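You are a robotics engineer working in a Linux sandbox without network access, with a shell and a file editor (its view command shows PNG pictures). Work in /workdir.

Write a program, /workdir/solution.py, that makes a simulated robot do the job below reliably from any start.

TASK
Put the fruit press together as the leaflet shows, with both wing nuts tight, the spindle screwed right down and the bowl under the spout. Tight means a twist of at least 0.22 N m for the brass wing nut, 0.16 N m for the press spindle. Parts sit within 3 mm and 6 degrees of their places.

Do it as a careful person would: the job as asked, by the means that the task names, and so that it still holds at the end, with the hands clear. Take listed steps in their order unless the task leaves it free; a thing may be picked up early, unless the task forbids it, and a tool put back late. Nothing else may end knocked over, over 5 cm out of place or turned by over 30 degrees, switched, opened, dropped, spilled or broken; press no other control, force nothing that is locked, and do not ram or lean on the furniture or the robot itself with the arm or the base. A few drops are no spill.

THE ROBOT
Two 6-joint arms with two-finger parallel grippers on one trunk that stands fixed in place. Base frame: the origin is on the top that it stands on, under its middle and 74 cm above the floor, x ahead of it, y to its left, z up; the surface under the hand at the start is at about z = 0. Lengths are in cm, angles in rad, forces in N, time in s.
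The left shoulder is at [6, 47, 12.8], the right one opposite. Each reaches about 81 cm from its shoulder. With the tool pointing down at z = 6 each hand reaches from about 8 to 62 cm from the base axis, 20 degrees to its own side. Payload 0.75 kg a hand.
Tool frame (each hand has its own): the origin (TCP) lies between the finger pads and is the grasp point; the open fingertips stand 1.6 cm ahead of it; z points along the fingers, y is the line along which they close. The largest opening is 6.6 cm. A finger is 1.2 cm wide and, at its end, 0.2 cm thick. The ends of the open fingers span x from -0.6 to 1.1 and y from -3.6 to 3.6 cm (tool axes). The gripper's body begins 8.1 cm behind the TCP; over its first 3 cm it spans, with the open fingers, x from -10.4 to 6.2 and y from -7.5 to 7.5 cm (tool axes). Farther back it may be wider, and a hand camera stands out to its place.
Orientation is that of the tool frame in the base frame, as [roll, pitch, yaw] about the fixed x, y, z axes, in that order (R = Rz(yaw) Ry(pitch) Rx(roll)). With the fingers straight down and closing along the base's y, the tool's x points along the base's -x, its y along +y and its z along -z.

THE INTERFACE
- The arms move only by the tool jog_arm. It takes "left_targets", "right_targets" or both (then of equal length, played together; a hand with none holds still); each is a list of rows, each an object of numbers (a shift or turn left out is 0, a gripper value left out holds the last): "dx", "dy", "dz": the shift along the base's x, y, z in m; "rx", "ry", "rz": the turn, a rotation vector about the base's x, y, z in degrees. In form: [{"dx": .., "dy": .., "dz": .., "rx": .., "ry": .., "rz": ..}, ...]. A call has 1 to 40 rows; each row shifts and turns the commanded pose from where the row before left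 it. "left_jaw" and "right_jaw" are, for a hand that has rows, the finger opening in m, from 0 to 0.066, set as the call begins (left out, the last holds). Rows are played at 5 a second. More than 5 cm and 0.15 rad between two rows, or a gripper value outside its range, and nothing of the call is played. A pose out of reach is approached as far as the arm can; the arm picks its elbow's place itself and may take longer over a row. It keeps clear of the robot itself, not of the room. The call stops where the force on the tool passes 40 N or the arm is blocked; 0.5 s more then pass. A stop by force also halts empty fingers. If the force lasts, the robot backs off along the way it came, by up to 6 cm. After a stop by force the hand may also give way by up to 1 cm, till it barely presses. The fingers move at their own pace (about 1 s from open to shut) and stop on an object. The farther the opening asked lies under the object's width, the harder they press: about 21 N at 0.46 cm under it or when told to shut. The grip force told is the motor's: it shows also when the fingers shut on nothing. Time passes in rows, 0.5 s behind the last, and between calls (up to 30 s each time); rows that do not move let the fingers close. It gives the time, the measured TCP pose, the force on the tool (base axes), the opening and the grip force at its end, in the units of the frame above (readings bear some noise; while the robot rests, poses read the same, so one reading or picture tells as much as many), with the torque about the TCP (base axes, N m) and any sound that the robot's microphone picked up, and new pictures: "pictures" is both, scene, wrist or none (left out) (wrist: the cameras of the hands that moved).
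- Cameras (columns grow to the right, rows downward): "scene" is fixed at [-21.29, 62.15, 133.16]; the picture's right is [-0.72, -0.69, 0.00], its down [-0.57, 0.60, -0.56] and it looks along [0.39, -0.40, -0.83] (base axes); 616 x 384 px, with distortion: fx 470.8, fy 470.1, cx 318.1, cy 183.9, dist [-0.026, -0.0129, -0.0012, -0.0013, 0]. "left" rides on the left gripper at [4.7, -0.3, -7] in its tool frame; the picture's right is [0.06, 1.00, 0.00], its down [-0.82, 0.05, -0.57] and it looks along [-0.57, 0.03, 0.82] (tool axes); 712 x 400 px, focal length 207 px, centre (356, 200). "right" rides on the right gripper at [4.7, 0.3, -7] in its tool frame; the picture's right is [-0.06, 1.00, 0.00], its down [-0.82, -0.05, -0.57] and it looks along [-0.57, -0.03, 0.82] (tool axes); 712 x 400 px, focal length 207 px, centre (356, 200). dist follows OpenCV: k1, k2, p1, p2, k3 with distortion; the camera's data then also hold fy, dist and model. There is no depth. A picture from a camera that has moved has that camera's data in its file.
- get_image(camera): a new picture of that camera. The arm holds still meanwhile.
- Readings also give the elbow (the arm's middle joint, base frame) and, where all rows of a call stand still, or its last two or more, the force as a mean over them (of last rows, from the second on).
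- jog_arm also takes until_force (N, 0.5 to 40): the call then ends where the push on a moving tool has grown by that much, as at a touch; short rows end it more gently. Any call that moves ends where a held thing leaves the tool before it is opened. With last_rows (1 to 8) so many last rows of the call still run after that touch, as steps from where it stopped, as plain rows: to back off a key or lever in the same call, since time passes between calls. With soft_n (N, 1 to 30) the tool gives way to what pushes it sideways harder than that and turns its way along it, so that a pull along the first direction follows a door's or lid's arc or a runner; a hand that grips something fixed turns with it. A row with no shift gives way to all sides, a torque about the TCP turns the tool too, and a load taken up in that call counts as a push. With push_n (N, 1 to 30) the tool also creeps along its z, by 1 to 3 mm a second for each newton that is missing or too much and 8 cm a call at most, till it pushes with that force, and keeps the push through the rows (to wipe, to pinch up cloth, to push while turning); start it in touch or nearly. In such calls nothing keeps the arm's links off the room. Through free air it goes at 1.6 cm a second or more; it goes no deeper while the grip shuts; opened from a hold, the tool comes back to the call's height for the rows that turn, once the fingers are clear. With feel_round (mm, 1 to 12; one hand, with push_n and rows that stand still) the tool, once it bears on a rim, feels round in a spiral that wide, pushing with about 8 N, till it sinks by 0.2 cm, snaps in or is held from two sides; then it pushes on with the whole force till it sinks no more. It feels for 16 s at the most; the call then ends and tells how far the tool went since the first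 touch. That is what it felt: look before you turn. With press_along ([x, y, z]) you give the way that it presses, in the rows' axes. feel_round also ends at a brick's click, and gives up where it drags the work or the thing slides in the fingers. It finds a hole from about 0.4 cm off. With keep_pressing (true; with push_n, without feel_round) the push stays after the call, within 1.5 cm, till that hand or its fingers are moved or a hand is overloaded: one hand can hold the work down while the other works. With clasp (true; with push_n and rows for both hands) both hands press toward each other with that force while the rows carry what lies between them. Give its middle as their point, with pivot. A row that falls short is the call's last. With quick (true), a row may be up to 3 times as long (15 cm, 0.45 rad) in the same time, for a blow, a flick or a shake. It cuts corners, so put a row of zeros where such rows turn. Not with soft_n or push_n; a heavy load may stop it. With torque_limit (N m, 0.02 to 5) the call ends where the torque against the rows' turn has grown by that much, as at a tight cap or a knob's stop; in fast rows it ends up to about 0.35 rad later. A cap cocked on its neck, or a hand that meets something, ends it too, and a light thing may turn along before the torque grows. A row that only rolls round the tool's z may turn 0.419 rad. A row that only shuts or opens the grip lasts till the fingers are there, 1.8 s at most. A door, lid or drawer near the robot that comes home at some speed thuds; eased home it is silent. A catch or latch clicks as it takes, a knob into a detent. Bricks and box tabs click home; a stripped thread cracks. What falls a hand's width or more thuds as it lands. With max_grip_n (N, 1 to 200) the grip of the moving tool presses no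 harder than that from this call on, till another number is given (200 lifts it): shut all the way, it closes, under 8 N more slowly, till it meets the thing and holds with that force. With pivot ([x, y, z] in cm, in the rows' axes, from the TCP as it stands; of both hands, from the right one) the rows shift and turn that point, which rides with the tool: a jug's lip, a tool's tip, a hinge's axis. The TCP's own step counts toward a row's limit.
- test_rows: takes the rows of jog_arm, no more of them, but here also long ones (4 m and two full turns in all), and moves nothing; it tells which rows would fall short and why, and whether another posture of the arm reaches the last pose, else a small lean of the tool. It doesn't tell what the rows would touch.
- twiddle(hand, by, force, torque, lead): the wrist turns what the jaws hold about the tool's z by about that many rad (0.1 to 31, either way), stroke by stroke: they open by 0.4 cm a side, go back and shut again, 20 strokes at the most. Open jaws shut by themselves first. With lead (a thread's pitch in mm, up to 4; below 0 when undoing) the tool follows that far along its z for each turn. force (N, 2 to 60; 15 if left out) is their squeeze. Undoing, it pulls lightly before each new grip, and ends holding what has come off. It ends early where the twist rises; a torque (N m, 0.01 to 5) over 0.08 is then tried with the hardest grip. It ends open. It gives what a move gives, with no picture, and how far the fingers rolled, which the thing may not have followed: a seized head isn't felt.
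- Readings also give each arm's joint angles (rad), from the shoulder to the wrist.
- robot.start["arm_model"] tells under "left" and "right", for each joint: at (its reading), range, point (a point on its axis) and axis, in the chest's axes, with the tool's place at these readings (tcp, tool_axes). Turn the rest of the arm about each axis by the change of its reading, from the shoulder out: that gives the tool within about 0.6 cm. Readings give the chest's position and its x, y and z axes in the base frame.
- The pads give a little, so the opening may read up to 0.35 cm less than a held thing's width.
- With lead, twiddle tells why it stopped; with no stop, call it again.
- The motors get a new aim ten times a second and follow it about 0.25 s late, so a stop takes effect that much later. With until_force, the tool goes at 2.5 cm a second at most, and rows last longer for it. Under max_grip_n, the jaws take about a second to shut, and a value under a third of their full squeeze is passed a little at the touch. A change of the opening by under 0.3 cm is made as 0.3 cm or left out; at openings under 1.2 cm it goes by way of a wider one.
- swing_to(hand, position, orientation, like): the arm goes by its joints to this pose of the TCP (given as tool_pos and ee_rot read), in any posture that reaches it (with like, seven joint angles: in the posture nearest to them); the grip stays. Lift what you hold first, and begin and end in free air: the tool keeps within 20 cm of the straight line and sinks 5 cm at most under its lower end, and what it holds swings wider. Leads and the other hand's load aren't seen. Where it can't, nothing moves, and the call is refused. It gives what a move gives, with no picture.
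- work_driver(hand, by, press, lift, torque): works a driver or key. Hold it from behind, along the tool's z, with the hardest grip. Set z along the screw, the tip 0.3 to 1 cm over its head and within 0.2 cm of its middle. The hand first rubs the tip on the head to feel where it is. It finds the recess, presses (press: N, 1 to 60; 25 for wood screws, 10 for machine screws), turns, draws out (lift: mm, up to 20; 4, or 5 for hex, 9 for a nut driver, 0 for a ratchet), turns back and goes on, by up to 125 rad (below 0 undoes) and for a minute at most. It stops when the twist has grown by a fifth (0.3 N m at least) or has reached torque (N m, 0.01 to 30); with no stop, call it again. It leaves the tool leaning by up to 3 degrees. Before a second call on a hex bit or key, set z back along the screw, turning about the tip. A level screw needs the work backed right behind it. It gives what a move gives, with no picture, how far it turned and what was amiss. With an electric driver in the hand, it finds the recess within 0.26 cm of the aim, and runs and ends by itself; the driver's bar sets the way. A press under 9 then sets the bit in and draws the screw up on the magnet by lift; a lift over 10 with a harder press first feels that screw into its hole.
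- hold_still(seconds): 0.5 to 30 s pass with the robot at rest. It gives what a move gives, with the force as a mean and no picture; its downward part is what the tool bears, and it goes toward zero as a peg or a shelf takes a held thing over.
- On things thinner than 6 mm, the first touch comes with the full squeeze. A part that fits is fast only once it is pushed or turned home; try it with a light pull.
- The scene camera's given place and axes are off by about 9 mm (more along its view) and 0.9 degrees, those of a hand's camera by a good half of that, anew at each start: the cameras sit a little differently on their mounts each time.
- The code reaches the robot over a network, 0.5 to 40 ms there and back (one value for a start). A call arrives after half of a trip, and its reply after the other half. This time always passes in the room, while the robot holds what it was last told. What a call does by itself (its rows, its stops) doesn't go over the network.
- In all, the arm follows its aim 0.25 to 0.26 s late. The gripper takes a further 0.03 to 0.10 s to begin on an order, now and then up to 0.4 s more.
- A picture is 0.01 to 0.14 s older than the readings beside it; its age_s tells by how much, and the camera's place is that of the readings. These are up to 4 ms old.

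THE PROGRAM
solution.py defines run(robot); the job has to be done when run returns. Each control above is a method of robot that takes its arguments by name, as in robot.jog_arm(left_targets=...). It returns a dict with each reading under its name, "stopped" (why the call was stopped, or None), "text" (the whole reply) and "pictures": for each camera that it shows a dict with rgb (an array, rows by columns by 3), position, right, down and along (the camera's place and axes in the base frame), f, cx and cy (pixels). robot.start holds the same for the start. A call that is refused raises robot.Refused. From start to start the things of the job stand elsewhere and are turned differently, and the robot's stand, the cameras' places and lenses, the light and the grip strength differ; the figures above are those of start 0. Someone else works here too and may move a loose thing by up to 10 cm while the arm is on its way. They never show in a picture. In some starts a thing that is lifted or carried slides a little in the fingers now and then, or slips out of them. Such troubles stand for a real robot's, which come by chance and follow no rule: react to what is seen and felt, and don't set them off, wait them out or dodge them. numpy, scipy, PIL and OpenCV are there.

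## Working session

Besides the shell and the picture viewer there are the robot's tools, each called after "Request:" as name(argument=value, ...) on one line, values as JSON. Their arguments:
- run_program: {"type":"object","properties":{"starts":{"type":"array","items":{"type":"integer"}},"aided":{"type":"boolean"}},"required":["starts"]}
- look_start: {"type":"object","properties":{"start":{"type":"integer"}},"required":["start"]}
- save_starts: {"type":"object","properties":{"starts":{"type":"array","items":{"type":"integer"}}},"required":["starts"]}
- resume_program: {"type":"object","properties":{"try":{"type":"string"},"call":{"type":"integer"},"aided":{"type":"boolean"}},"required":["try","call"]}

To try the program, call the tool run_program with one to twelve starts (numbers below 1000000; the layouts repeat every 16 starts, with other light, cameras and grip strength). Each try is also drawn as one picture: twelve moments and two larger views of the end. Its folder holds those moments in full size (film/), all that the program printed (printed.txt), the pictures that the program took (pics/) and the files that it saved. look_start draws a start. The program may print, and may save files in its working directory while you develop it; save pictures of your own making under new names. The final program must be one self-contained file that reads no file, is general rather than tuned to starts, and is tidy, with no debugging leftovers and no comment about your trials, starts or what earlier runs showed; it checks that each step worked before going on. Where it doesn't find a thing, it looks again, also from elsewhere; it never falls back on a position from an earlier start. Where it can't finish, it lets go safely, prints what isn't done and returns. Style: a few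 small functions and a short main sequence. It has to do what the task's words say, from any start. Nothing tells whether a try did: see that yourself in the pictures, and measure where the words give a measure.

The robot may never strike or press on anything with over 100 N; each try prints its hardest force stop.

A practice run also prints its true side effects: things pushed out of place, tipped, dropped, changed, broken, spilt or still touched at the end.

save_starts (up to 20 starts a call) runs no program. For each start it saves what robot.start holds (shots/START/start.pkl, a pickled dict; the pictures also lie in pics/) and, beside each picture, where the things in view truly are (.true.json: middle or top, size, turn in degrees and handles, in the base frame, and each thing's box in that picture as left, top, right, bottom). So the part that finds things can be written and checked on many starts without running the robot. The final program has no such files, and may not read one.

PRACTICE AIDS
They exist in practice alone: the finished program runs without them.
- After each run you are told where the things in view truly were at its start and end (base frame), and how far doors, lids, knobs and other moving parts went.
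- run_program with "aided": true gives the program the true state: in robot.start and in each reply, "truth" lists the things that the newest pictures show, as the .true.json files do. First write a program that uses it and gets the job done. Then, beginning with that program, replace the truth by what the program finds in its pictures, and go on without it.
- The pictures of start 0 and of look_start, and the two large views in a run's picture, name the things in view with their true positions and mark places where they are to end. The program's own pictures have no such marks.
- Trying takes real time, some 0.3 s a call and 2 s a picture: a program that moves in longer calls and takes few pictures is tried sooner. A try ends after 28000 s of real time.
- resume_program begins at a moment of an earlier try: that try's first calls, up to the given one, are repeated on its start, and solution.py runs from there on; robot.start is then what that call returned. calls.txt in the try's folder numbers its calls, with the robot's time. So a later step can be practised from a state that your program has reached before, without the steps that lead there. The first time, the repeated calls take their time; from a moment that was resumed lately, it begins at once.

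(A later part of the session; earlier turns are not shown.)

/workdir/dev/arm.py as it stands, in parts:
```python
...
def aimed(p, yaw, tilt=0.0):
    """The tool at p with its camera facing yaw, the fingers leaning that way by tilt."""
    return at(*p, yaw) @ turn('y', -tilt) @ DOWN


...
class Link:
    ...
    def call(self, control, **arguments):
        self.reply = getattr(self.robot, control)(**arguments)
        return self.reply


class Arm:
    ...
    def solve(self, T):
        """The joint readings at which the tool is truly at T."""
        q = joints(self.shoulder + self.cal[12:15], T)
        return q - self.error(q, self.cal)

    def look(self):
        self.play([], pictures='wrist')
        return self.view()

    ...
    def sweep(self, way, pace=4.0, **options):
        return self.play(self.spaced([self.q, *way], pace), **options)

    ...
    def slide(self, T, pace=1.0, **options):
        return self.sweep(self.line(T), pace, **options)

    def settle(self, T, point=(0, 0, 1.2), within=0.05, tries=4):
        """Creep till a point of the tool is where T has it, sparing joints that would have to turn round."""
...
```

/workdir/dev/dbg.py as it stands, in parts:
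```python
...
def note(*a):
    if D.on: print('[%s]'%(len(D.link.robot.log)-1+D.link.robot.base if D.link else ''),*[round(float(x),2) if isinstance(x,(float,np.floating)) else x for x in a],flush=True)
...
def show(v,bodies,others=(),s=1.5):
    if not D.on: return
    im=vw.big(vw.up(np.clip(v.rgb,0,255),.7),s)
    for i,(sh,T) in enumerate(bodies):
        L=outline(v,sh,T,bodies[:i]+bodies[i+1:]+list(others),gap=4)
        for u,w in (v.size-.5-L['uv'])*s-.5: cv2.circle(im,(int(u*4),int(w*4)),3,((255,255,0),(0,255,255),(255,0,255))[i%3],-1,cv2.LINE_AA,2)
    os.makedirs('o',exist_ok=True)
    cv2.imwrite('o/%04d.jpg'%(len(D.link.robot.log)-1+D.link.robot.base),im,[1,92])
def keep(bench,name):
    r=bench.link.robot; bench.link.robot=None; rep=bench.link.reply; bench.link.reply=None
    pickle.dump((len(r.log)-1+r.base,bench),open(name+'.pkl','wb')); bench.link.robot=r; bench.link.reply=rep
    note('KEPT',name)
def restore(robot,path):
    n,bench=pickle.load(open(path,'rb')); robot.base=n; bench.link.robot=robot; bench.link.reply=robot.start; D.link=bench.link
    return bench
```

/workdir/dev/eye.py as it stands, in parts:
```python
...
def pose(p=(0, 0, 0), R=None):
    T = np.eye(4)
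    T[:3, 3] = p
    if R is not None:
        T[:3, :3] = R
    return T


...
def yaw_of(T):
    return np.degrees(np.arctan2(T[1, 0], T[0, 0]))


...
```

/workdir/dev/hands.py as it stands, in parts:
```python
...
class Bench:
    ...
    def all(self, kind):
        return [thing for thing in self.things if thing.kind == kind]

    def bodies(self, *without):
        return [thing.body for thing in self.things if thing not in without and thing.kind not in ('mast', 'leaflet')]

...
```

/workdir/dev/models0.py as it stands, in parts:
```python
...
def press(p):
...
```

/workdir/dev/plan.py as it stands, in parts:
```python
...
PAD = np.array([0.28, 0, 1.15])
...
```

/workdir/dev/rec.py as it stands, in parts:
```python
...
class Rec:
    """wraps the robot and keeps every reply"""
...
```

```bash
cd /workdir; cat dev/sight.py dev/plan.py
```

```text
from arm import *
from scipy.optimize import least_squares

# ---------------------------------------------------------------- finding things


class Chart:
    """What views show of level planes over a window of the table, as seen from above."""

    def __init__(self, views, xs, ys, cell=0.3):
        self.views, self.cell, self.layers = views, cell, {}
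        self.xy = np.moveaxis(np.mgrid[xs[0]:xs[1]:cell, ys[0]:ys[1]:cell], 0, -1)

    def layer(self, z):
        """The mean and the highest chances of each stuff at height z, and how well it was seen."""
        if z not in self.layers:
            pts = np.dstack([self.xy, np.full(self.xy.shape[:2], z)]).reshape(-1, 3)
            total, top, seen = np.zeros((len(pts), 9), np.float32), np.zeros((len(pts), 9), np.float32), np.zeros(len(pts))
            for view in self.views:
                uv, far = view.pixels(pts), np.linalg.norm(pts - view.T[:3, 3], axis=1)
                k = np.nonzero(view.shows(uv) & (far < 2.6 * (view.T[2, 3] - z)))[0]
                chance, weight = view.chance(uv[k]), (view.T[2, 3] - z) ** 2 * (6 / far[k]) ** 4
                total[k] += chance * weight[:, None]
                top[k], seen[k] = np.maximum(top[k], chance), seen[k] + weight
            mean = (total + 0.003) / (seen[:, None] + 0.01)
            self.layers[z] = [a.reshape(*self.xy.shape[:2], -1).astype(np.float32) for a in (mean, top, seen)]
        return self.layers[z]

    def stencil(self, shape, rest):
        """The heights and stuffs of a thing's upper faces, and a margin round it."""
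        n = int((np.linalg.norm(put(rest, shape.corners)[:, :2], axis=1).max() + 2) / self.cell)
        xy = np.mgrid[-n:n + 1, -n:n + 1].reshape(2, -1).T * self.cell
        eye, rays = np.array([0, 0, 800.0]), unit(np.c_[xy, np.full(len(xy), -800)])
        far, stuff = shape.cast(put(inv(rest), eye), rays @ rest[:3, :3])
        z, stuff = np.rint(800 + far * rays[:, 2] - 0.3).reshape(2 * n + 1, -1) + 0.3, stuff.reshape(2 * n + 1, -1)
        gap = cv2.distanceTransform((stuff == ANY).astype(np.uint8), cv2.DIST_L2, 3) * self.cell
        patches = [(h, s, (z == h) & (stuff == s)) for h, s in set(zip(z[stuff > 0], stuff[stuff > 0]))]
        return patches, (gap > 0.4) & (gap < 1.6)

    def search(self, shape, rest, yaws, count=3, around=(GREEN,), ground=0.0):
        """The likeliest poses of a thing that lies as in rest, with their scores."""
        patches, margin = self.stencil(shape, rest)
        shares = np.sqrt([p[2].sum() for p in patches])
        free = self.layer(ground)[1][..., around].max(-1)
        best, heading = np.zeros(free.shape), np.zeros(free.shape)
        for yaw in yaws:
            M = cv2.getRotationMatrix2D((len(margin) // 2,) * 2, yaw, 1)

            def cover(image, patch):
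                patch = cv2.warpAffine(patch.astype(np.float32), M, margin.shape)
                return cv2.filter2D(image, -1, patch / patch.sum(), borderType=cv2.BORDER_CONSTANT)

            own = sum(share * np.sqrt(abs(cover(self.layer(z)[0][..., stuff], patch)))
                      for share, (z, stuff, patch) in zip(shares / shares.sum(), patches))
            score = own ** 2 * (0.15 + 0.85 * cover(free, margin) ** 2)
            heading, best = np.where(score > best, yaw, heading), np.maximum(score, best)
        found = []
        for _ in range(count):
            i = np.unravel_index(best.argmax(), best.shape)
            found.append((best[i], at(*self.xy[i], 0, heading[i]) @ rest))
            best[np.linalg.norm(self.xy - self.xy[i], axis=2) < 3] = 0
        return found


def on_table(T, x):
    """T shifted over the table and turned about its upright."""
    return pose(T[:3, 3] + [x[0], x[1], 0], spin(2, x[2])[:3, :3] @ T[:3, :3])


def finger_terms(views, cals):
    terms = []
    for view in views:
        if not hasattr(view, 'bare'):
            view.bare, view.fingers = copy.copy(view), fingers(view.width)
            view.bare.blind = np.zeros_like(view.blind)
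        terms.append((view.bare, view.arm.mount @ nudge(cals[view.arm][6:12]), view.fingers, np.eye(4), ()))
    return terms


def fit_mount(arm, views):
    """Find how the camera sits on the gripper from the outlines of the fingers."""
    def terms(x):
        return finger_terms(views, {arm: np.r_[np.zeros(6), x]})

    arm.cal[6:12], tally = adjust(terms, arm.cal[6:12], CAL_SIGMA[6:12], (24, 16, 10, 6, 4, 3))
    for view in views:
        arm.mask(view)
    return tally[:, 1].sum() / tally[:, 0].sum()


def find_press(arms, views):
    """The rough pose of the press, and the arms' joint offsets that make all views agree on it."""
    marks = np.array([[0, 0, 7], [MAT, 0, BOARD], [-5, POST, BOARD], [-5, -POST, BOARD]])
    sights = []
    for view in views:
        chart = Chart([view], (5, 80), (-50, 50), 0.6)
        score, T = chart.search(SHAPES['press'], np.eye(4), range(-60, 61, 5), 1, (GREEN, RED))[0]
        uv = view.pixels(put(T, marks))
        if view.shows(uv[:2]).all() and view.chance(uv[:2], [RED, WOOD]).min() > 0.3:
            sights.append((view, uv, T, score))
    if any(sum(s[0].arm is arm for s in sights) < 1 for arm in arms):
        return None
    start = np.median([[*T[:2, 3], np.radians(yaw_of(T))] for _, _, T, _ in sights], 0)

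    def misses(x):
        out = [(x[3:] / np.tile(CAL_SIGMA[:6], 2))]
        for view, uv, _, score in sights:
            k = 3 + 6 * arms.index(view.arm)
            view.T = view.arm.camera(view.q, np.r_[x[k:k + 6], view.arm.cal[6:]])
            out.append((view.pixels(put(on_table(np.eye(4), x), marks)) - uv).ravel() / 6)
        return np.concatenate(out)

    x = least_squares(misses, np.r_[start, np.zeros(12)], loss='soft_l1', x_scale='jac').x
    for k, arm in enumerate(arms):
        arm.cal[:6] = x[3 + 6 * k:9 + 6 * k]
    return on_table(np.eye(4), x)


def calibrate(arms, views, things, reaches):
    """Fit the arms' errors and the places of things to all views at once."""
    n = len(CAL_SIGMA)
    pairs = [(view, k) for view in views for k, thing in enumerate(things)
             if np.linalg.norm(thing.T[:3, 3] - view.T[:3, 3]) < 55]
    hands = [view for arm in arms for view in [v for v in views if v.arm is arm][:4]]

    def terms(x):
        cals = {arm: x[k * n:(k + 1) * n] for k, arm in enumerate(arms)}
        bodies = [(thing.shape, on_table(thing.T, d)) for thing, d in zip(things, x[2 * n:].reshape(-1, 3))]
        cameras = {view: view.arm.camera(view.q, cals[view.arm]) for view in views}
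        return [(view, cameras[view], *bodies[k], [TABLE, *bodies[:k], *bodies[k + 1:]])
                for view, k in pairs] + finger_terms(hands, cals)

    x = np.concatenate([arm.cal for arm in arms] + [np.zeros(3 * len(things))])
    x, tally = adjust(terms, x, np.r_[CAL_SIGMA, CAL_SIGMA, np.tile([3, 3, 0.2], len(things))], reaches)
    for k, arm in enumerate(arms):
        arm.cal = x[k * n:(k + 1) * n]
    for view in views:
        view.arm.mask(view)
    for thing, d in zip(things, x[2 * n:].reshape(-1, 3)):
        thing.T = on_table(thing.T, d)
    return tally[:len(pairs), 1].sum() / tally[:len(pairs), 0].sum()


def fit(views, shape, T, sigma, others=(), pivot=None, reaches=(8, 5, 3, 3)):
    """A pose refined within sigma (along and about the axes of pivot), and the share of its edges that were seen."""
    pivot = pose(put(T, shape.corners.mean(0))) if pivot is None else pivot
    cameras, rest = [view.T for view in views], inv(pivot) @ T

    def terms(x):
        return [(view, camera, shape, pivot @ nudge(x) @ rest, [TABLE, *others]) for view, camera in zip(views, cameras)]

    x, tally = adjust(terms, np.zeros(6), sigma, reaches)
    return pivot @ nudge(x) @ rest, tally[:, 1].sum() / (tally[:, 0].sum() + 3)


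def nearest(views, p, count=4):
    seeing = [view for view in views if view.shows(view.pixels(p), 8)]
    return sorted(seeing, key=lambda view: np.linalg.norm(view.T[:3, 3] - p))[:count]


UPRIGHT = np.eye(4)
RESTS = dict(  # how each thing may rest, the turn after which it looks the same, and the step of the search
    staves=[(UPRIGHT, 180, 5)], stand=[(UPRIGHT, 90, 10)], grid=[(UPRIGHT, 180, 10)], plate=[(UPRIGHT, 1, 1)],
    block=[(UPRIGHT, 90, 10)], hoop=[(UPRIGHT, 45, 5)], beam=[(UPRIGHT, 180, 3)], nut=[(UPRIGHT, 180, 15)],
    bowl=[(UPRIGHT, 1, 1)], spindle=[(at(-4, 0, 1.07) @ turn('y', 90) @ turn('z', 90), 360, 10), (UPRIGHT, 180, 10)])
ON_TABLE = (1, 1, 0.1, 0.01, 0.01, 0.2)


def find(kind, chart, known):
    """The best sighting of a thing that isn't among the known ones, or None."""
    best, merit = None, 0.1
    others = [thing.body for thing in known]
    for rest, period, step in RESTS[kind]:
        around = (GREEN, WOOD) if kind == 'spindle' else (GREEN,)
        for score, T in chart.search(SHAPES[kind], rest, range(0, period, step), 6, around):
            thing = Thing(kind, T)
            if any(k.covers(thing.middle) for k in known if k.kind != 'stand'):
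                continue
            sigma = (1, 1, 0.5, 0.05, 0.05, 0.2) if kind == 'spindle' else ON_TABLE
            thing.T, support = fit(nearest(chart.views, thing.middle), thing.shape, T, sigma, others)
            if support > 0.36 and score * support ** 2 > merit:
                best, merit = thing, score * support ** 2
    return best


def table_extent(views):
    """The spans of the green table top in x and y."""
    chart = Chart(views, (-10, 95), (-95, 95), 0.6)
    green = cv2.erode((chart.layer(0.0)[1][..., GREEN] > 0.95).astype(np.uint8), np.ones((7, 7), np.uint8))
    xy = chart.xy[(green.sum(1) > 20)[:, None] & (green.sum(0) > 12)]
    return np.c_[xy.min(0) - 1.8, xy.max(0) + 1.8]
import itertools
from collections import namedtuple
from sight import *
from scipy.sparse.csgraph import dijkstra

# ---------------------------------------------------------------- keeping clear


class Room:
    """A map of heights that tells how near a point comes to anything."""
    CELL, CORNER = 0.2, np.array([-20.0, -100.0])
    STEPS = np.array([0, 1, 2, 4, 6, 9, 13, 18, 25, 35])

    def __init__(self, bodies, extent):
        height = np.zeros((600, 1000), np.float32)
        for corners in sorted((put(T, s['corners']) for shape, T in bodies for s in shape.solids),
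                              key=lambda c: c[:, 2].max()):
            ji = np.rint((corners[:, :2] - self.CORNER)[:, ::-1] / self.CELL * 16).astype(np.int32)
            cv2.fillConvexPoly(height, cv2.convexHull(ji), float(corners[:, 2].max()), shift=4)
        back, right = ((np.array([extent[0, 1] + 0.5, extent[1, 0] - 4]) - self.CORNER) / self.CELL).astype(int)
        height[back:], height[:, :max(right, 0)] = 200, 200
        layers = [height]
        for grow in np.diff(self.STEPS):
            layers.append(cv2.dilate(layers[-1], cv2.getStructuringElement(cv2.MORPH_ELLIPSE, (2 * grow + 1,) * 2)))
        self.layers = np.stack(layers, -1)

    def gap(self, pts):
        ij = np.clip(np.rint((pts[..., :2] - self.CORNER) / self.CELL).astype(int), 0, [599, 999])
        above = pts[..., 2:].astype(np.float32) - self.layers[ij[..., 0], ij[..., 1]]
        return np.minimum(above, (self.STEPS * self.CELL + 0.05).astype(np.float32)).max(-1)


def lattice(xs, ys, zs, step):
    """Points on the faces of a box."""
    axes = [np.linspace(*s, int(np.ceil(abs(s[1] - s[0]) / step)) + 1) for s in (xs, ys, zs)]
    pts = np.stack(np.meshgrid(*axes), -1).reshape(-1, 3)
    return pts[((pts == pts.min(0)) | (pts == pts.max(0))).any(1)]


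def finger_points(width):
    rim = [np.r_[s, (s + np.roll(s, 1, 0))[::2] / 2] for s in (FINGER_TIP, FINGER_ROOT)]
    pts = np.vstack([rim[0] + share * (rim[1] - rim[0]) for share in (0, 0.1, 0.22, 0.36, 0.52, 0.72, 1)])
    pts = pts + [0, width / 2, 0]
    return np.r_[pts, pts * [1, -1, 1]]


def gripper_points(width):
    roots = lattice((-2.3, 3), (width / 2 + 0.6, width / 2 + 3.2), (-4.8, -7.5), 2.7)
    return np.r_[roots, roots * [1, -1, 1], lattice((-3.4, 6), (-7.4, 7.4), (-8.3, -11.5), 2.5),
                 lattice((-10.8, -4), (-2.7, 2.7), (-9.7, -14.5), 2.8), lattice((-3.5, 3.5), (-3.5, 3.5), (-14, -21), 3.6)]


def part_points(shape):
    ends = shape.edges[shape.edges[:, 12] > 0, :6]
    pts = np.vstack([shape.corners] + [np.linspace(e[:3], e[3:], int(np.linalg.norm(e[3:] - e[:3]) / 0.8) + 2) for e in ends])
    return pts[np.unique(np.rint(pts / 0.9), axis=0, return_index=True)[1]]


def clearance(room, arm, q, width, load=None):
    """How near the fingers, and the rest with what they hold, come to the room at these joint readings."""
    _, fore, tool = links(arm.shoulder + arm.cal[12:15], q + arm.error(q, arm.cal))

    def gap(T, pts):
        return room.gap(np.einsum('nij,kj->nki', T[:, :3, :3], pts) + T[:, None, :3, 3]).min(1)

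    rest = np.minimum(gap(tool, gripper_points(width)) - 0.6, gap(fore, np.c_[np.zeros((6, 2)), 6 * np.arange(6)]) - 4)
    tips = gap(tool, finger_points(width))
    return np.minimum(tips, rest) if load is None else np.minimum(np.minimum(tips, rest), gap(tool, load))


def route(room, arm, goal, width, load):
    """A roomy way to the goal: joint readings, and the least clearance of each leg. None if there is none."""
    ends = np.array([arm.q, goal])
    nodes = [ends]
    for T in arm.place(ends):
        home = np.r_[unit((arm.shoulder - T[:3, 3])[:2]), 0]
        aside = np.cross(home, [0, 0, 1])
        shifts = [[0, 0, up] + back * home for up, back in ((2, 0), (5, 0), (10, 0), (4, 3), (9, 4), (14, 9), (20, 16))]
        shifts += [-d * T[:3, 2] for d in (3, 7, 13)] + [[0, 0, 2] + 3 * d for d in (aside, -aside, home, -home)]
        nodes.append(arm.solve(np.array([pose(shift) @ T for shift in shifts])))
    nodes.append([[waist, -0.15, 1.45, 0, 1.5, roll] for waist, roll in ends[:, [0, 5]]])
    nodes = np.vstack(nodes)
    free = clearance(room, arm, nodes, width, load)
    nodes = nodes[(np.arange(len(nodes)) < 2) | reachable(nodes) & (free > 0.3)]
    length = np.linalg.norm((nodes[:, None] - nodes) * [45, 45, 35, 15, 20, 10], axis=2) + 1.5
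    cost, least = length.copy(), {}
    while True:
        before = dijkstra(cost, indices=0, return_predecessors=True)[1]
        way = [1]
        while way[0] > 0:
            way.insert(0, before[way[0]])
        if way[0] < 0:
            return None
        legs = list(zip(way, way[1:]))
        if all(leg in least for leg in legs):
            return [(nodes[b], least[a, b]) for a, b in legs]
        for a, b in set(legs) - set(least):
            gaps = clearance(room, arm, np.linspace(nodes[a], nodes[b], int(length[a, b] / 0.8) + 3), width, load)
            floor = min([0.3] + [free[k] - 0.1 for k in (a, b) if k < 2])
            least[a, b] = least[b, a] = gaps.min()
            crowding = 1 + 12 * np.mean(np.clip(1 - gaps / 3, 0, 1) ** 2)
            cost[a, b] = cost[b, a] = length[a, b] * crowding if gaps.min() > floor else np.inf


# ---------------------------------------------------------------- choosing how to take a part

PAD = np.array([0.28, 0, 1.15])
TILTS = (-8, 0, 8, 16, 24, 32, 40, 48, 56)
Grip = namedtuple('Grip', 'T width opening cost')


def grips(low, yaws, width, opening, turns=(0,), tilts=TILTS, cost=0.0):
    """Tool poses in a part's frame that bring the fingertips down to the point low."""
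    found = []
    for turned, yaw, tilt in itertools.product(turns, yaws, tilts):
        p = np.add(low, [0, 0, 0.39 * np.cos(np.radians(tilt)) + 0.57 * abs(np.sin(np.radians(tilt)))])
        T = at(yaw=turned) @ aimed(p, yaw, tilt) @ pose(-PAD)
        found.append(Grip(T, width, opening, cost + ((tilt - 6) / 25) ** 2))
    return found


GRIPS = dict(
    grid=grips((0, 0, 0.35), (0, 180), 1.4, 3.2),
    plate=grips((0, 0, 1.8), range(0, 360, 15), 3.14, 5.4),
    block=grips((0, 0, 0.5), range(0, 360, 90), 4.6, 6.4),
    stave=grips((0, 0, 6), (90, 270), 1.2, 2.6) + grips((0, 0, 6.3), (0, 180), 4.4, 5.2, cost=1),
    hoop=grips((7.28, 0, 0.8), (90, 270), 1.15, 2.8, range(0, 360, 45), TILTS[:4]),
    beam=grips((0, 0, 0.3), (0, 180), 3, 4.8) + grips((3, 0, 0.3), (0, 180), 3, 4.8, (0, 180), cost=1.5),
    nut=grips((0, 0, 0.25), (0, 180), 1.84, 3.4),
    spindle=grips((0, 0, 5.3), (0, 180), 2.14, 3.8) + grips((0, 0.2, 2.3), (90,), 1.2, 2.6, (0, 180), (50, 56, 62)),
    bowl=grips((0, 0, 1.4), range(0, 360, 15), 5.5, 6.6))
LIFT = dict(grid=2.5, plate=3, block=1.5, stave=2.4, hoop=2.5, beam=3.8, nut=1.5, spindle=1.5, bowl=1)


def effort(room, arm, kind, poses, chosen):
    """What it costs to hold a part at each pose (rows) by each chosen grip (columns); inf where it can't be done."""
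    cost = np.full((len(poses), len(chosen)), np.inf)
    for k, grip in enumerate(chosen):
        tools = np.array(poses) @ grip.T
        q = arm.solve(np.stack([tools, at(z=LIFT[kind]) @ tools, tools @ at(z=-4)]))
        ok = reachable(q, 0.3).all(0) & (tools[:, 2, 2] < -0.3)
        if ok.any():
            q = q[:, ok]
            gap = [clearance(room, arm, row, grip.opening) for row in q]
            strain = np.clip(span(q).max(0) - REACH + 3, 0, 3) ** 2 / 6 + np.clip(abs(q[0, :, 5]) - 1.9, 0, 1)
            crowding = 2 * np.clip(1 - np.minimum(gap[1], gap[2]) / 1.5, 0, 1) ** 2
            cost[ok, k] = np.where(np.min(gap, 0) > 0.1, strain + crowding, np.inf)
    return cost
```

```bash
cd /workdir; cat dev/hands.py dev/dbg.py dev/rec.py dev/exp.py dev/sh.py dev/c3.py dev/data.py; tail -30 runs/011_start0/calls.txt; ls runs/011_start0 runs/011_start0/o
```

```text
from plan import *
from dbg import *  # dev

# ---------------------------------------------------------------- the work bench: looking, taking, setting down

SURVEY = (((24, 56, 30), 10, 0), ((43, 52, 29), 0, 8), ((38, 30, 30), -25, 12), ((14, 28, 30), -50, 0),
          ((16, 8, 29), -10, 15), ((28, 12, 30), -55, 15), ((38, 20, 29), -85, 20))
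SECOND_SURVEY = (((20, 16, 30), -30, 22), ((24, 26, 32), -65, 25), ((36, 8, 30), -35, 14), ((46, 28, 30), -10, 24),
                 ((42, 60, 30), 35, 12), ((22, 62, 32), 70, 0), ((12, 22, 32), -110, 0), ((30, 40, 34), -15, -8))
KINDS = ('staves', 'stand', 'grid', 'plate', 'block', 'hoop', 'beam', 'nut', 'nut', 'bowl', 'spindle')
PRESS_PLAY = (0.3, 0.3, 0.3, 0.008, 0.008, 0.008)
GRASP_PLAY = (0.5, 0.15, 0.5, 0.06, 0.2, 0.06)


class Bench:
    def __init__(self, robot):
        self.link = Link(robot)
        self.arms = [Arm(self.link, name) for name in ('left', 'right')]
        self.things, self.press, self.extent = [], None, None

    def all(self, kind):
        return [thing for thing in self.things if thing.kind == kind]

    def bodies(self, *without):
        return [thing.body for thing in self.things if thing not in without and thing.kind not in ('mast', 'leaflet')]

    def room(self, *without):
        return Room([thing.body for thing in self.things if thing not in without], self.extent)

    def home(self, arm):
        return aimed((24, arm.side * 49, 30), 0)

    def tour(self, stops):
        """Pictures from high above everything, by one arm after the other."""
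        views = []
        for arm in self.arms:
            arm.sweep([arm.solve(self.home(arm))], jaw=6.6)
        for arm in self.arms:
            for (x, y, z), yaw, tilt in stops:
                arm.sweep([arm.solve(aimed((x, arm.side * y, z), arm.side * yaw, tilt))], hold=2, pictures='wrist')
                views.append(arm.view())
            arm.sweep([arm.solve(self.home(arm))])
        return views

    def survey(self):
        """Learn the arms' errors and where everything is."""
        views, missing = [], ['press']
        for stops in (SURVEY, SECOND_SURVEY):
            views += self.tour(stops)
            for arm in self.arms:
                fit_mount(arm, [view for view in views if view.arm is arm][:4])
            T = find_press(self.arms, views)
            if T is None:
                continue
            self.press = Thing('press', T)
            self.things, missing = [self.press], []
            if calibrate(self.arms, views, self.things, (12, 8, 6, 4, 3)) < 0.45:
                missing = ['press']
                continue
            self.extent = table_extent(views)
            chart = Chart(views, (-4, self.extent[0, 1]), self.extent[1])
            for kind in KINDS:
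                thing = find(kind, chart, self.things)
                self.things.append(thing) if thing else missing.append(kind)
            if not missing:
                break
        if missing:
            raise Mishap('not found: ' + ', '.join(missing))
        calibrate(self.arms, views, self.things, (6, 4, 3, 3))
        rack = self.all('staves')[0]
        self.things.remove(rack)
        leaflet = chart.search(SHAPES['sheet'], UPRIGHT, range(-30, 31), 1)[0][1]
        self.things += [Thing('rack', rack.T), Thing('leaflet', leaflet), Thing('mast', UPRIGHT)]
        self.things += [Thing('stave', rack.T @ slot) for slot in SLOTS]

    def travel(self, arm, T, spare=None, jaw=None):
        """Bring the tool to T by a way that touches nothing (but spare), the other arm out of the way."""
        for other in self.arms:
            if other is not arm and np.linalg.norm((other.tool - self.home(other))[:3, 3]) > 6:
                self.travel(other, self.home(other))
        load = put(arm.grasp, part_points(arm.held.shape)) if arm.held else None
        goal = arm.solve(T)
        legs = reachable(goal, -0.5) and route(self.room(arm.held, spare), arm, goal, max(arm.width, jaw or 0), load)
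        if not legs:
            raise Mishap('no free way')
        starts = [arm.q] + [q for q, _ in legs]
        path = [arm.spaced([a, b], np.clip(1.6 * gap, 0.7, 4)) for a, (b, gap) in zip(starts, legs)]
        note('travel', arm.name, [round(float(g), 1) for _, g in legs], sum(map(len, path)))  # dev
        self.check(arm.play(np.vstack(path), jaw=jaw))

    def check(self, stopped):
        if stopped:
            raise Mishap(stopped)

    def spot(self, arm, thing, reaches=(16, 10, 6, 3, 3)):
        """Look at a thing from near by and correct its pose."""
        view = arm.look()
        sigma = (1, 1, 0.3, 0.08, 0.08, 0.2) if thing.kind in ('spindle', 'stave') else (1, 1, 0.3, 0.015, 0.015, 0.2)
        T, support = fit([view], thing.shape, thing.T, sigma, self.bodies(thing), reaches=reaches)
        note('spot', thing.kind, support, change(thing.T, T))  # dev
        show(view, [(thing.shape, T)], self.bodies(thing))  # dev
        if support < 0.35:
            raise Mishap(f'the {thing.kind} is not where it was')
        thing.T = T

    def take(self, arm, thing, grip):
        """Grasp a thing and lift it clear."""
        room = self.room(thing)
        backs = [back for back in (8, 6, 4) if clearance(room, arm, arm.solve(thing.T @ grip.T @ at(z=-back))[None], 6.6) > 0.8]
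        self.travel(arm, thing.T @ grip.T @ at(z=-max(backs, default=4)), jaw=6.6 if backs else grip.opening)
        self.spot(arm, thing)
        self.check(arm.play([], hold=4, jaw=grip.opening))
        self.check(arm.slide(thing.T @ grip.T @ at(z=-2.6), 1.2))
        self.spot(arm, thing, (8, 5, 3, 3))
        T = thing.T @ grip.T
        arm.settle(T @ at(z=-2.4), within=0.1)
        self.check(arm.slide(T, 0.6))
        note('at grasp', arm.settle(T, within=0.1, tries=2), change(T, arm.tool))  # dev
        arm.play([], hold=1, jaw=0)
        arm.play([], hold=2)
        note('width', arm.width)  # dev
        if not -0.5 < arm.width - grip.width < 0.3:
            arm.play([], hold=4, jaw=grip.opening)
            arm.slide(T @ at(z=-4))
            raise Mishap(f'the fingers missed the {thing.kind}')
        arm.held, arm.grasp = thing, inv(arm.tool) @ thing.T
        self.check(arm.slide(at(z=LIFT[thing.kind]) @ T, 0.6))
        self.inspect(arm, (16, 10, 6, 3, 3), False)

    def inspect(self, arm, reaches=(10, 6, 3, 3), at_press=True):
        """Look how the held thing sits in the fingers; returns where the press appears from here."""
        view, tool, thing = arm.look(), arm.tool, arm.held
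        T, support = fit([view], thing.shape, tool @ arm.grasp, GRASP_PLAY, self.bodies(thing), tool @ pose(PAD), reaches)
        note('held', support, change(arm.grasp @ inv(arm.grasp) @ pose(PAD), inv(tool) @ T @ inv(arm.grasp) @ pose(PAD)))  # dev
        if support < 0.25 or arm.width < 0.3:
            show(view, [(thing.shape, T)], self.bodies(thing))  # dev
            raise Mishap(f'the {thing.kind} is not in the fingers as it should be')
        arm.grasp, thing.T = inv(tool) @ T, T
        seen = self.sight_press(view) if at_press else None
        show(view, [(thing.shape, T)] + [(self.press.shape, seen)] * at_press, self.bodies(thing, self.press))  # dev
        return seen

    def sight_press(self, view):
        T, support = fit([view], self.press.shape, self.press.T, PRESS_PLAY, self.bodies(self.press),
                         self.press.T @ at(z=10), (10, 6, 3, 3))
        note('press', support, change(self.press.T @ at(z=10), T @ at(z=10)))  # dev
        return T if support > 0.3 else self.press.T

    def hover(self, arm, goal, point=(0, 0, 0)):
        """Line the held thing up with a pose in the press's frame; returns where the press appears."""
        for _ in range(3):
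            seen = self.inspect(arm)
            T = seen @ goal @ inv(arm.grasp)
            mark = put(arm.grasp, point)
            far = np.linalg.norm(put(arm.tool, mark) - put(T, mark))
            if far > 0.3:
                self.check(arm.slide(T, 0.5))
            left = arm.settle(T, mark)
            note('hover', far, left)  # dev
            if far < 0.5:
                break
        return seen

    def release(self, arm, opening):
        """Open the fingers and draw them back."""
        arm.held.T = arm.tool @ arm.grasp
        arm.play([], hold=5, jaw=opening)
        arm.held = None
        self.check(arm.slide(arm.tool @ at(z=-3.2), 0.7))

    def choose(self, thing, goals, arms=None):
        """The cheapest arm and grip that take a thing from where it is to one of the goals."""
        room, options = self.room(thing), []
        for arm in arms or self.arms:
            here = effort(room, arm, thing.kind, [thing.T], GRIPS[thing.kind])[0]
            usable = [k for k in np.nonzero(here < np.inf)[0]]
            there = effort(room, arm, thing.kind, goals, [GRIPS[thing.kind][k] for k in usable])
            options += [(here[k] + GRIPS[thing.kind][k].cost + there[g, j], arm, GRIPS[thing.kind][k], g)
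                        for j, k in enumerate(usable) for g in range(len(goals))]
        return min(options, key=lambda option: option[0], default=(np.inf, None, None, None))
"""development helpers: notes and overlay pictures"""
from eye import *
import os,pickle,vw
np.set_printoptions(precision=2,suppress=True,linewidth=200)
class D: n=0; link=None; on=True
def note(*a):
    if D.on: print('[%s]'%(len(D.link.robot.log)-1+D.link.robot.base if D.link else ''),*[round(float(x),2) if isinstance(x,(float,np.floating)) else x for x in a],flush=True)
def change(A,B):
    return np.r_[(B[:3,3]-A[:3,3])*10,np.degrees(step_of(B@inv(A))[3:])].round(1)
def show(v,bodies,others=(),s=1.5):
    if not D.on: return
    im=vw.big(vw.up(np.clip(v.rgb,0,255),.7),s)
    for i,(sh,T) in enumerate(bodies):
        L=outline(v,sh,T,bodies[:i]+bodies[i+1:]+list(others),gap=4)
        for u,w in (v.size-.5-L['uv'])*s-.5: cv2.circle(im,(int(u*4),int(w*4)),3,((255,255,0),(0,255,255),(255,0,255))[i%3],-1,cv2.LINE_AA,2)
    os.makedirs('o',exist_ok=True)
    cv2.imwrite('o/%04d.jpg'%(len(D.link.robot.log)-1+D.link.robot.base),im,[1,92])
def keep(bench,name):
    r=bench.link.robot; bench.link.robot=None; rep=bench.link.reply; bench.link.reply=None
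    pickle.dump((len(r.log)-1+r.base,bench),open(name+'.pkl','wb')); bench.link.robot=r; bench.link.reply=rep
    note('KEPT',name)
def restore(robot,path):
    n,bench=pickle.load(open(path,'rb')); robot.base=n; bench.link.robot=robot; bench.link.reply=robot.start; D.link=bench.link
    return bench
import pickle
class Rec:
    """wraps the robot and keeps every reply"""
    def __init__(s,robot): s.r=robot; s.start=robot.start; s.Refused=robot.Refused; s.log=[('start',{},robot.start)]; s.base=0
    def __getattr__(s,n):
        def f(**kw):
            r=getattr(s.r,n)(**kw); s.log.append((n,kw,r)); return r
        return f
    def save(s,name='log.pkl'): pickle.dump(s.log,open(name,'wb'))
from hands import *
from rec import Rec
def run(robot):
    robot=Rec(robot); b=restore(robot,'/workdir/runs/010_start0/beam.pkl')
    nut=b.all('nut')[0]; goals=[at(0,-POST,STUD_TOP,y) for y in range(0,360,15)]
    cost,arm,grip,g=b.choose(nut,[b.press.T@G for G in goals]); G=goals[g]
    note(cost,arm.name,grip.T[:3,2:].T)
    b.take(arm,nut,grip)
    b.travel(arm,b.press.T@at(z=1.5)@G@inv(arm.grasp))
    seen=b.hover(arm,at(z=.4)@G); keep(b,'hover')
    def st(tag):
        r=b.link.reply; N=inv(seen@G)@arm.tool@arm.grasp
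        note(tag,step_of(N)[:3]*10,np.degrees(step_of(N)[3:]),r['right_force'],r['right_ft_torque'],r['stopped'],arm.width,r.get('sound'))
    for z in (0,-.3,-.6,-.9):
        T=seen@at(z=z)@G@inv(arm.grasp); arm.slide(T,.2); st(z)
    b.inspect(arm); keep(b,'on')
    for k in range(5):
        b.link.call('jog_arm',right_targets=[dict(rz=-7.5)]*4+[{}]); st('turn')
    b.inspect(arm)
    r=b.link.call('twiddle',hand='right',by=6.3,lead=1.25,torque=.25); print(r['text'][-420:]); st('tw')
    arm.held=None
    nut.T=seen@G
    arm.slide(arm.tool@at(z=-3)); v=arm.look(); show(v,[(b.press.shape,seen)],b.bodies(b.press,nut),s=1.5)
    keep(b,'tw')
import sys,cv2,glob,vw,numpy as np
# usage: sh.py run cols scale crop(x0,y0,x1,y1 in 712x400 px or -) calls...
run,cols,sc,crop=sys.argv[1:5]; d=glob.glob(f'/workdir/runs/{run}*')[0]; ims=[]
for c in sys.argv[5:]:
    im=cv2.imread(f'{d}/o/{int(c):04d}.jpg')
    if crop!='-': x0,y0,x1,y1=(int(int(k)*1.5) for k in crop.split(',')); im=im[y0:y1,x0:x1]
    ims.append(cv2.resize(im,None,fx=float(sc),fy=float(sc),interpolation=cv2.INTER_AREA if float(sc)<1 else cv2.INTER_CUBIC))
vw.sheet(ims,int(cols),'/workdir/v/a.png',sys.argv[5:])
from plan import *
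from c1 import setup,time,sys,pickle
from c2 import truth
np.set_printoptions(precision=1,suppress=True,linewidth=220)
for s in map(int,sys.argv[1:]):
    arms,views=setup(s); cals,P=pickle.load(open(f'cal{s}.pkl','rb'))
    for a,c in zip(arms,cals): a.cal=c
    for v in views: v.arm.mask(v)
    t=time.time(); ext=table_extent(views); ch=Chart(views,(-2,ext[0,1]),ext[1])
    known=[Thing('press',P)]; miss=[]
    for k in('staves','stand','grid','plate','block','hoop','beam','nut','nut','bowl','spindle'):
        th=find(k,ch,known)
        if th: known.append(th)
        else: miss.append(k)
    sup=calibrate(arms,views,known,(6,4,3,3)); P=known[0].T
    sc,L=ch.search(SHAPES['sheet'],UPRIGHT,np.arange(-20,21,1.),1)[0]
    sp=known[-1]
    print(s,miss,(ext-P[:2,3:]).ravel(),round(sc,2),put(L,[-9,0,0])[:2]-P[:2,3],round(yaw_of(L)),'spindle',sp.middle,sp.T[:3,2],'%.0f'%(time.time()-t),round(sup,2))
    pickle.dump(([a.cal for a in arms],[(k.kind,k.T) for k in known]+[('leaflet',L)],ext),open(f'w{s}.pkl','wb'))
import pickle,glob,json,numpy as np
def path(s): return f'/workdir/runs/{"008" if s<8 else "009"}_start{s}/log.pkl'
def load(s): return pickle.load(open(path(s),'rb'))
def shots(log):
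    out=[]
    for n,kw,r in log[1:]:
        for h in('left','right'):
            if r.get('pictures') and h in r['pictures']: out.append((h,r))
    return out
75 213.3 s jog_arm
76 214.5 s jog_arm
77 215.6 s jog_arm
78 216.7 s jog_arm
79 217.8 s jog_arm
80 219.8 s jog_arm
81 220.9 s jog_arm
82 221.8 s jog_arm
83 223.5 s jog_arm
84 224.2 s jog_arm
85 229.3 s jog_arm
86 230.0 s jog_arm
87 231.2 s jog_arm
88 232.3 s jog_arm
89 233.4 s jog_arm
90 234.6 s jog_arm
91 235.7 s jog_arm
92 236.8 s jog_arm
93 237.9 s jog_arm
94 239.0 s jog_arm
95 239.8 s jog_arm
96 241.4 s jog_arm
97 242.9 s jog_arm
98 244.0 s jog_arm
99 244.7 s jog_arm
100 245.4 s jog_arm
101 246.2 s jog_arm
102 315.0 s twiddle
103 316.7 s jog_arm
104 317.4 s jog_arm
runs/011_start0:
calls.txt
film
film.png
hover.pkl
o
on.pkl
pics
printed.txt
solution.py
tw.pkl

runs/011_start0/o:
0072.jpg
0075.jpg
0084.jpg
0086.jpg
0095.jpg
0101.jpg
0104.jpg
```

```bash
cd /workdir; cat runs/011_start0/printed.txt; cd dev; python sh.py 011 3 1.5 236,120,476,330 86 95 101 104; cat vw.py
```

```text
[70] 0.01 right [[-0.14  0.   -0.99]
 [-0.12  0.    1.89]]
[70] travel right [1.8, 2.1] 29
[72] spot nut 0.73 [-0.1 -0.9  0.5 -0.   0.   0.4]
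[75] spot nut 0.71 [ 0.5  0.2  1.4 -0.  -0.1 -0. ]
[80] at grasp 0.06 [ 0.1 -0.5  0.7 -0.2  0.4 -0. ]
[82] width 1.7
[84] held 0.69 [ 0.2 -0.3 -0.6  0.4  0.2  0.1]
[84] travel right [1.7, 2.9, 1.5] 20
[86] held 0.57 [ 0.1  0.2  0.3 -0.9 -0.  -4.5]
[86] press 0.71 [-0.4 -0.1  1.7 -0.4  0.4 -0.1]
[90] hover 0.19 0.03
[90] KEPT hover
[91] 0 [-1.11  0.83 -0.91] [ 0.43 -0.05 -0.48] [4.0, 3.0, 1.3] [-0.03, 0.05, 0.05] None 1.7 None
[92] -0.3 [-0.77 -0.42 -2.68] [ 0.15  0.2  -0.05] [3.6, 3.4, 0.9] [0.0, 0.02, -0.05] None 1.7 None
[93] -0.6 [-0.62 -0.04 -6.67] [ 0.14  0.09 -0.08] [3.9, 2.5, 1.0] [-0.05, 0.02, 0.01] None 1.7 None
[94] -0.9 [-0.47  0.25 -8.15] [-0.48  0.04 -0.24] [5.0, 2.0, 1.8] [-0.08, 0.09, 0.03] None 1.7 None
[95] held 0.55 [-0.4 -0.1  0.3  0.3  0.4  1.3]
[95] press 0.72 [-0.2 -0.2 -0.2 -0.3  0.   0. ]
[95] KEPT on
[96] turn [-1.1   0.88 -8.26] [ -0.2    1.61 -30.93] [0.0, -2.6, -8.6] [0.03, -0.07, 0.05] None 1.68 None
[97] turn [-0.87  1.37 -7.98] [  0.88   3.73 -60.45] [-1.9, -3.1, -8.6] [0.05, -0.04, 0.08] None 1.68 None
[98] turn [-0.58  1.86 -7.72] [  1.51   4.52 -73.93] [-4.3, -2.3, -8.9] [0.07, -0.01, 0.04] None 1.63 None
[99] turn [-0.58  1.8  -7.69] [  1.72   4.2  -74.28] [-4.0, -2.5, -6.8] [0.0, 0.01, 0.03] None 1.63 None
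[100] turn [-0.57  1.84 -7.57] [  1.84   4.25 -74.28] [-4.4, -2.7, -9.1] [0.07, -0.01, -0.02] None 1.63 None
[101] held 0.44 [ 1.1  0.7  0.4  7.6  3.6 -5.3]
[101] press 0.64 [-0.6  0.   1.2 -0.2 -0.2  0. ]
t: [-3.131, 0.208, 1.054]
right_force: [0.1, 0.3, -0.8]
right_mean force: [-0.27, -0.05, -0.78]
right_ft_torque: [0.04, -0.02, -0.04]
right_gripper_width: 6.6
right_finger_force: 0.0
right_joint angles: [0.667, 0.412, 0.0, 1.108, -0.07, 1.819, 2.744]
right_elbow: [19.7, -36.21, 37.89]
chest position: [-0.02, -0.01, 12.78]
chest axes: [[1.0, 0.0, 0.0], [0.0, 1.0, 0.0], [0.0, 0.0, 1.0]]
fingers rolled: 2.339
strokes: 3
[102] tw [  2.1   -2.21 -13.86] [ 10.04  -6.26 -53.1 ] [0.1, 0.3, -0.8] [0.04, -0.02, -0.04] None 6.6 None
[104] KEPT tw
import pickle, cv2, numpy as np
def pics(path):
    out=[]
    for r in pickle.load(open(path,'rb')):
        if 'cmd' in r and r['pictures'] and r['cmd'][0] in r['pictures']:
            p=dict(r['pictures'][r['cmd'][0]]); p['r']=r; p['hand']=r['cmd'][0]; out.append(p)
    return out
def up(rgb,g=0.75): return np.ascontiguousarray(((rgb[::-1,::-1,::-1]/255.)**g*255).astype(np.uint8))
def sheet(ims,cols,out,labels=None):
    ims=[i.copy() for i in ims]
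    if labels is not None:
        for i,l in zip(ims,labels): cv2.putText(i,str(l),(4,16),0,0.55,(0,255,255),2)
    while len(ims)%cols: ims.append(ims[0]*0)
    cv2.imwrite(out,np.vstack([np.hstack(ims[i:i+cols]) for i in range(0,len(ims),cols)]))
def big(im,s): return cv2.resize(im,None,fx=s,fy=s,interpolation=cv2.INTER_CUBIC)
def rectify(p,c,z,half,res=0.05,yaw=0):
    a=np.arange(-half,half,res); u,v=np.meshgrid(-a,-a,indexing='ij'); cs,sn=np.cos(np.radians(yaw)),np.sin(np.radians(yaw))
    W=np.stack([c[0]+cs*u-sn*v,c[1]+sn*u+cs*v,0*u+z],-1)-p['position']
    zz=W@p['along']; x=W@p['right']/zz*p['f']+p['cx']-.5; y=W@p['down']/zz*p['f']+p['cy']-.5
    im=cv2.remap(p['rgb'][:,:,::-1],x.astype('f4'),y.astype('f4'),cv2.INTER_CUBIC)
    im=((im/255.)**.7*255).astype(np.uint8)
    for k in range(-int(half),int(half)+1):
        i=int(round((half-k)/res)); L=10 if k%5 else 22
        n=im.shape[0]//2
        cv2.line(im,(i,n-L//3),(i,n+L//3),(255,255,0),1); cv2.line(im,(n-L//3,i),(n+L//3,i),(255,255,0),1)
    return im
```

View /workdir/v/a.png

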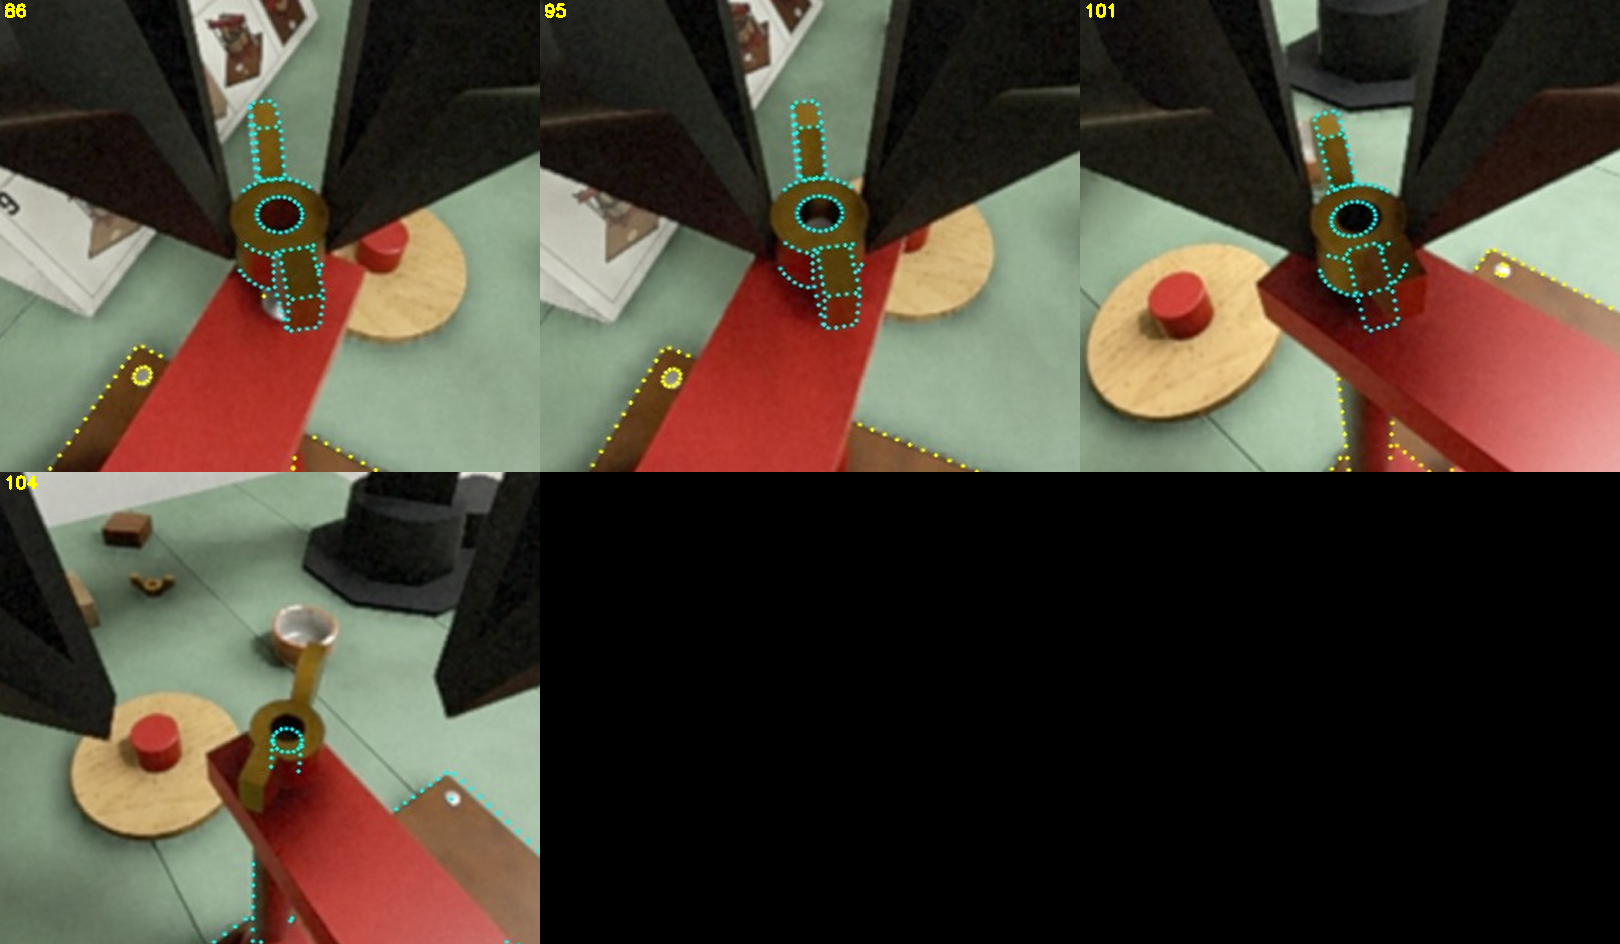

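```bash
cd /workdir/dev; cat > exp.py <<'EOF'
from hands import *
from rec import Rec
def run(robot):
    robot=Rec(robot); b=restore(robot,'/workdir/runs/011_start0/tw.pkl')
    arm=b.arms[1]; nut=b.all('nut')[0]
    axis=b.press.T@at(0,-POST)
    def tr():
        t=[x for x in b.link.reply.get('truth',[]) if 'nut' in str(x)]
        return t
    def st(tag):
        r=b.link.reply; N=inv(axis)@arm.tool
        note(tag,put(N,PAD),np.degrees(arm.q[5]).round(),r['right_force'],r['right_ft_torque'],r['stopped'],arm.width,r.get('sound'))
    v=arm.look(); print(b.link.reply['truth'])
    def see():
        v=arm.look(); best=None
        for yaw in range(0,180,20):
            T,s=fit([v],nut.shape,axis@at(z=nut.T[2,3],yaw=yaw),(.1,.1,.5,.01,.01,.3),b.bodies(nut),reaches=(10,6,3))
            if best is None or s>best[0]: best=s,T
        nut.T=best[1]; note('nut',best[0],(inv(axis)@nut.T)[:3,3],yaw_of(nut.T),[(t.get('middle'),t.get('turn')) for t in tr()]); show(v,[nut.body],b.bodies(nut))
    nut.T=axis@at(z=18.6)
    see()
    for k in range(4):
        z=nut.T[2,3]
        opts=[axis@aimed((0,0,z+.9+.39),yaw_of(nut.T)+180*j+15)@pose(-PAD) for j in range(2)]
        T=min(opts,key=lambda T:arm.solve(T)[5])
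        q=arm.solve(at(z=2.2)@T); arm.sweep([q],jaw=2.8); arm.settle(at(z=2.2)@T,within=.1); arm.slide(T,.6); st('down')
        while arm.q[5]<2.3:
            r=b.link.call('jog_arm',right_targets=[dict(rz=-10)]*4); st('turn')
            if r['stopped']: break
        b.link.call('jog_arm',right_targets=[dict(rz=8),{}])
        arm.slide(at(z=2.2)@arm.tool); see()
    keep(b,'fork')
EOF
```

```text
(no output)
```

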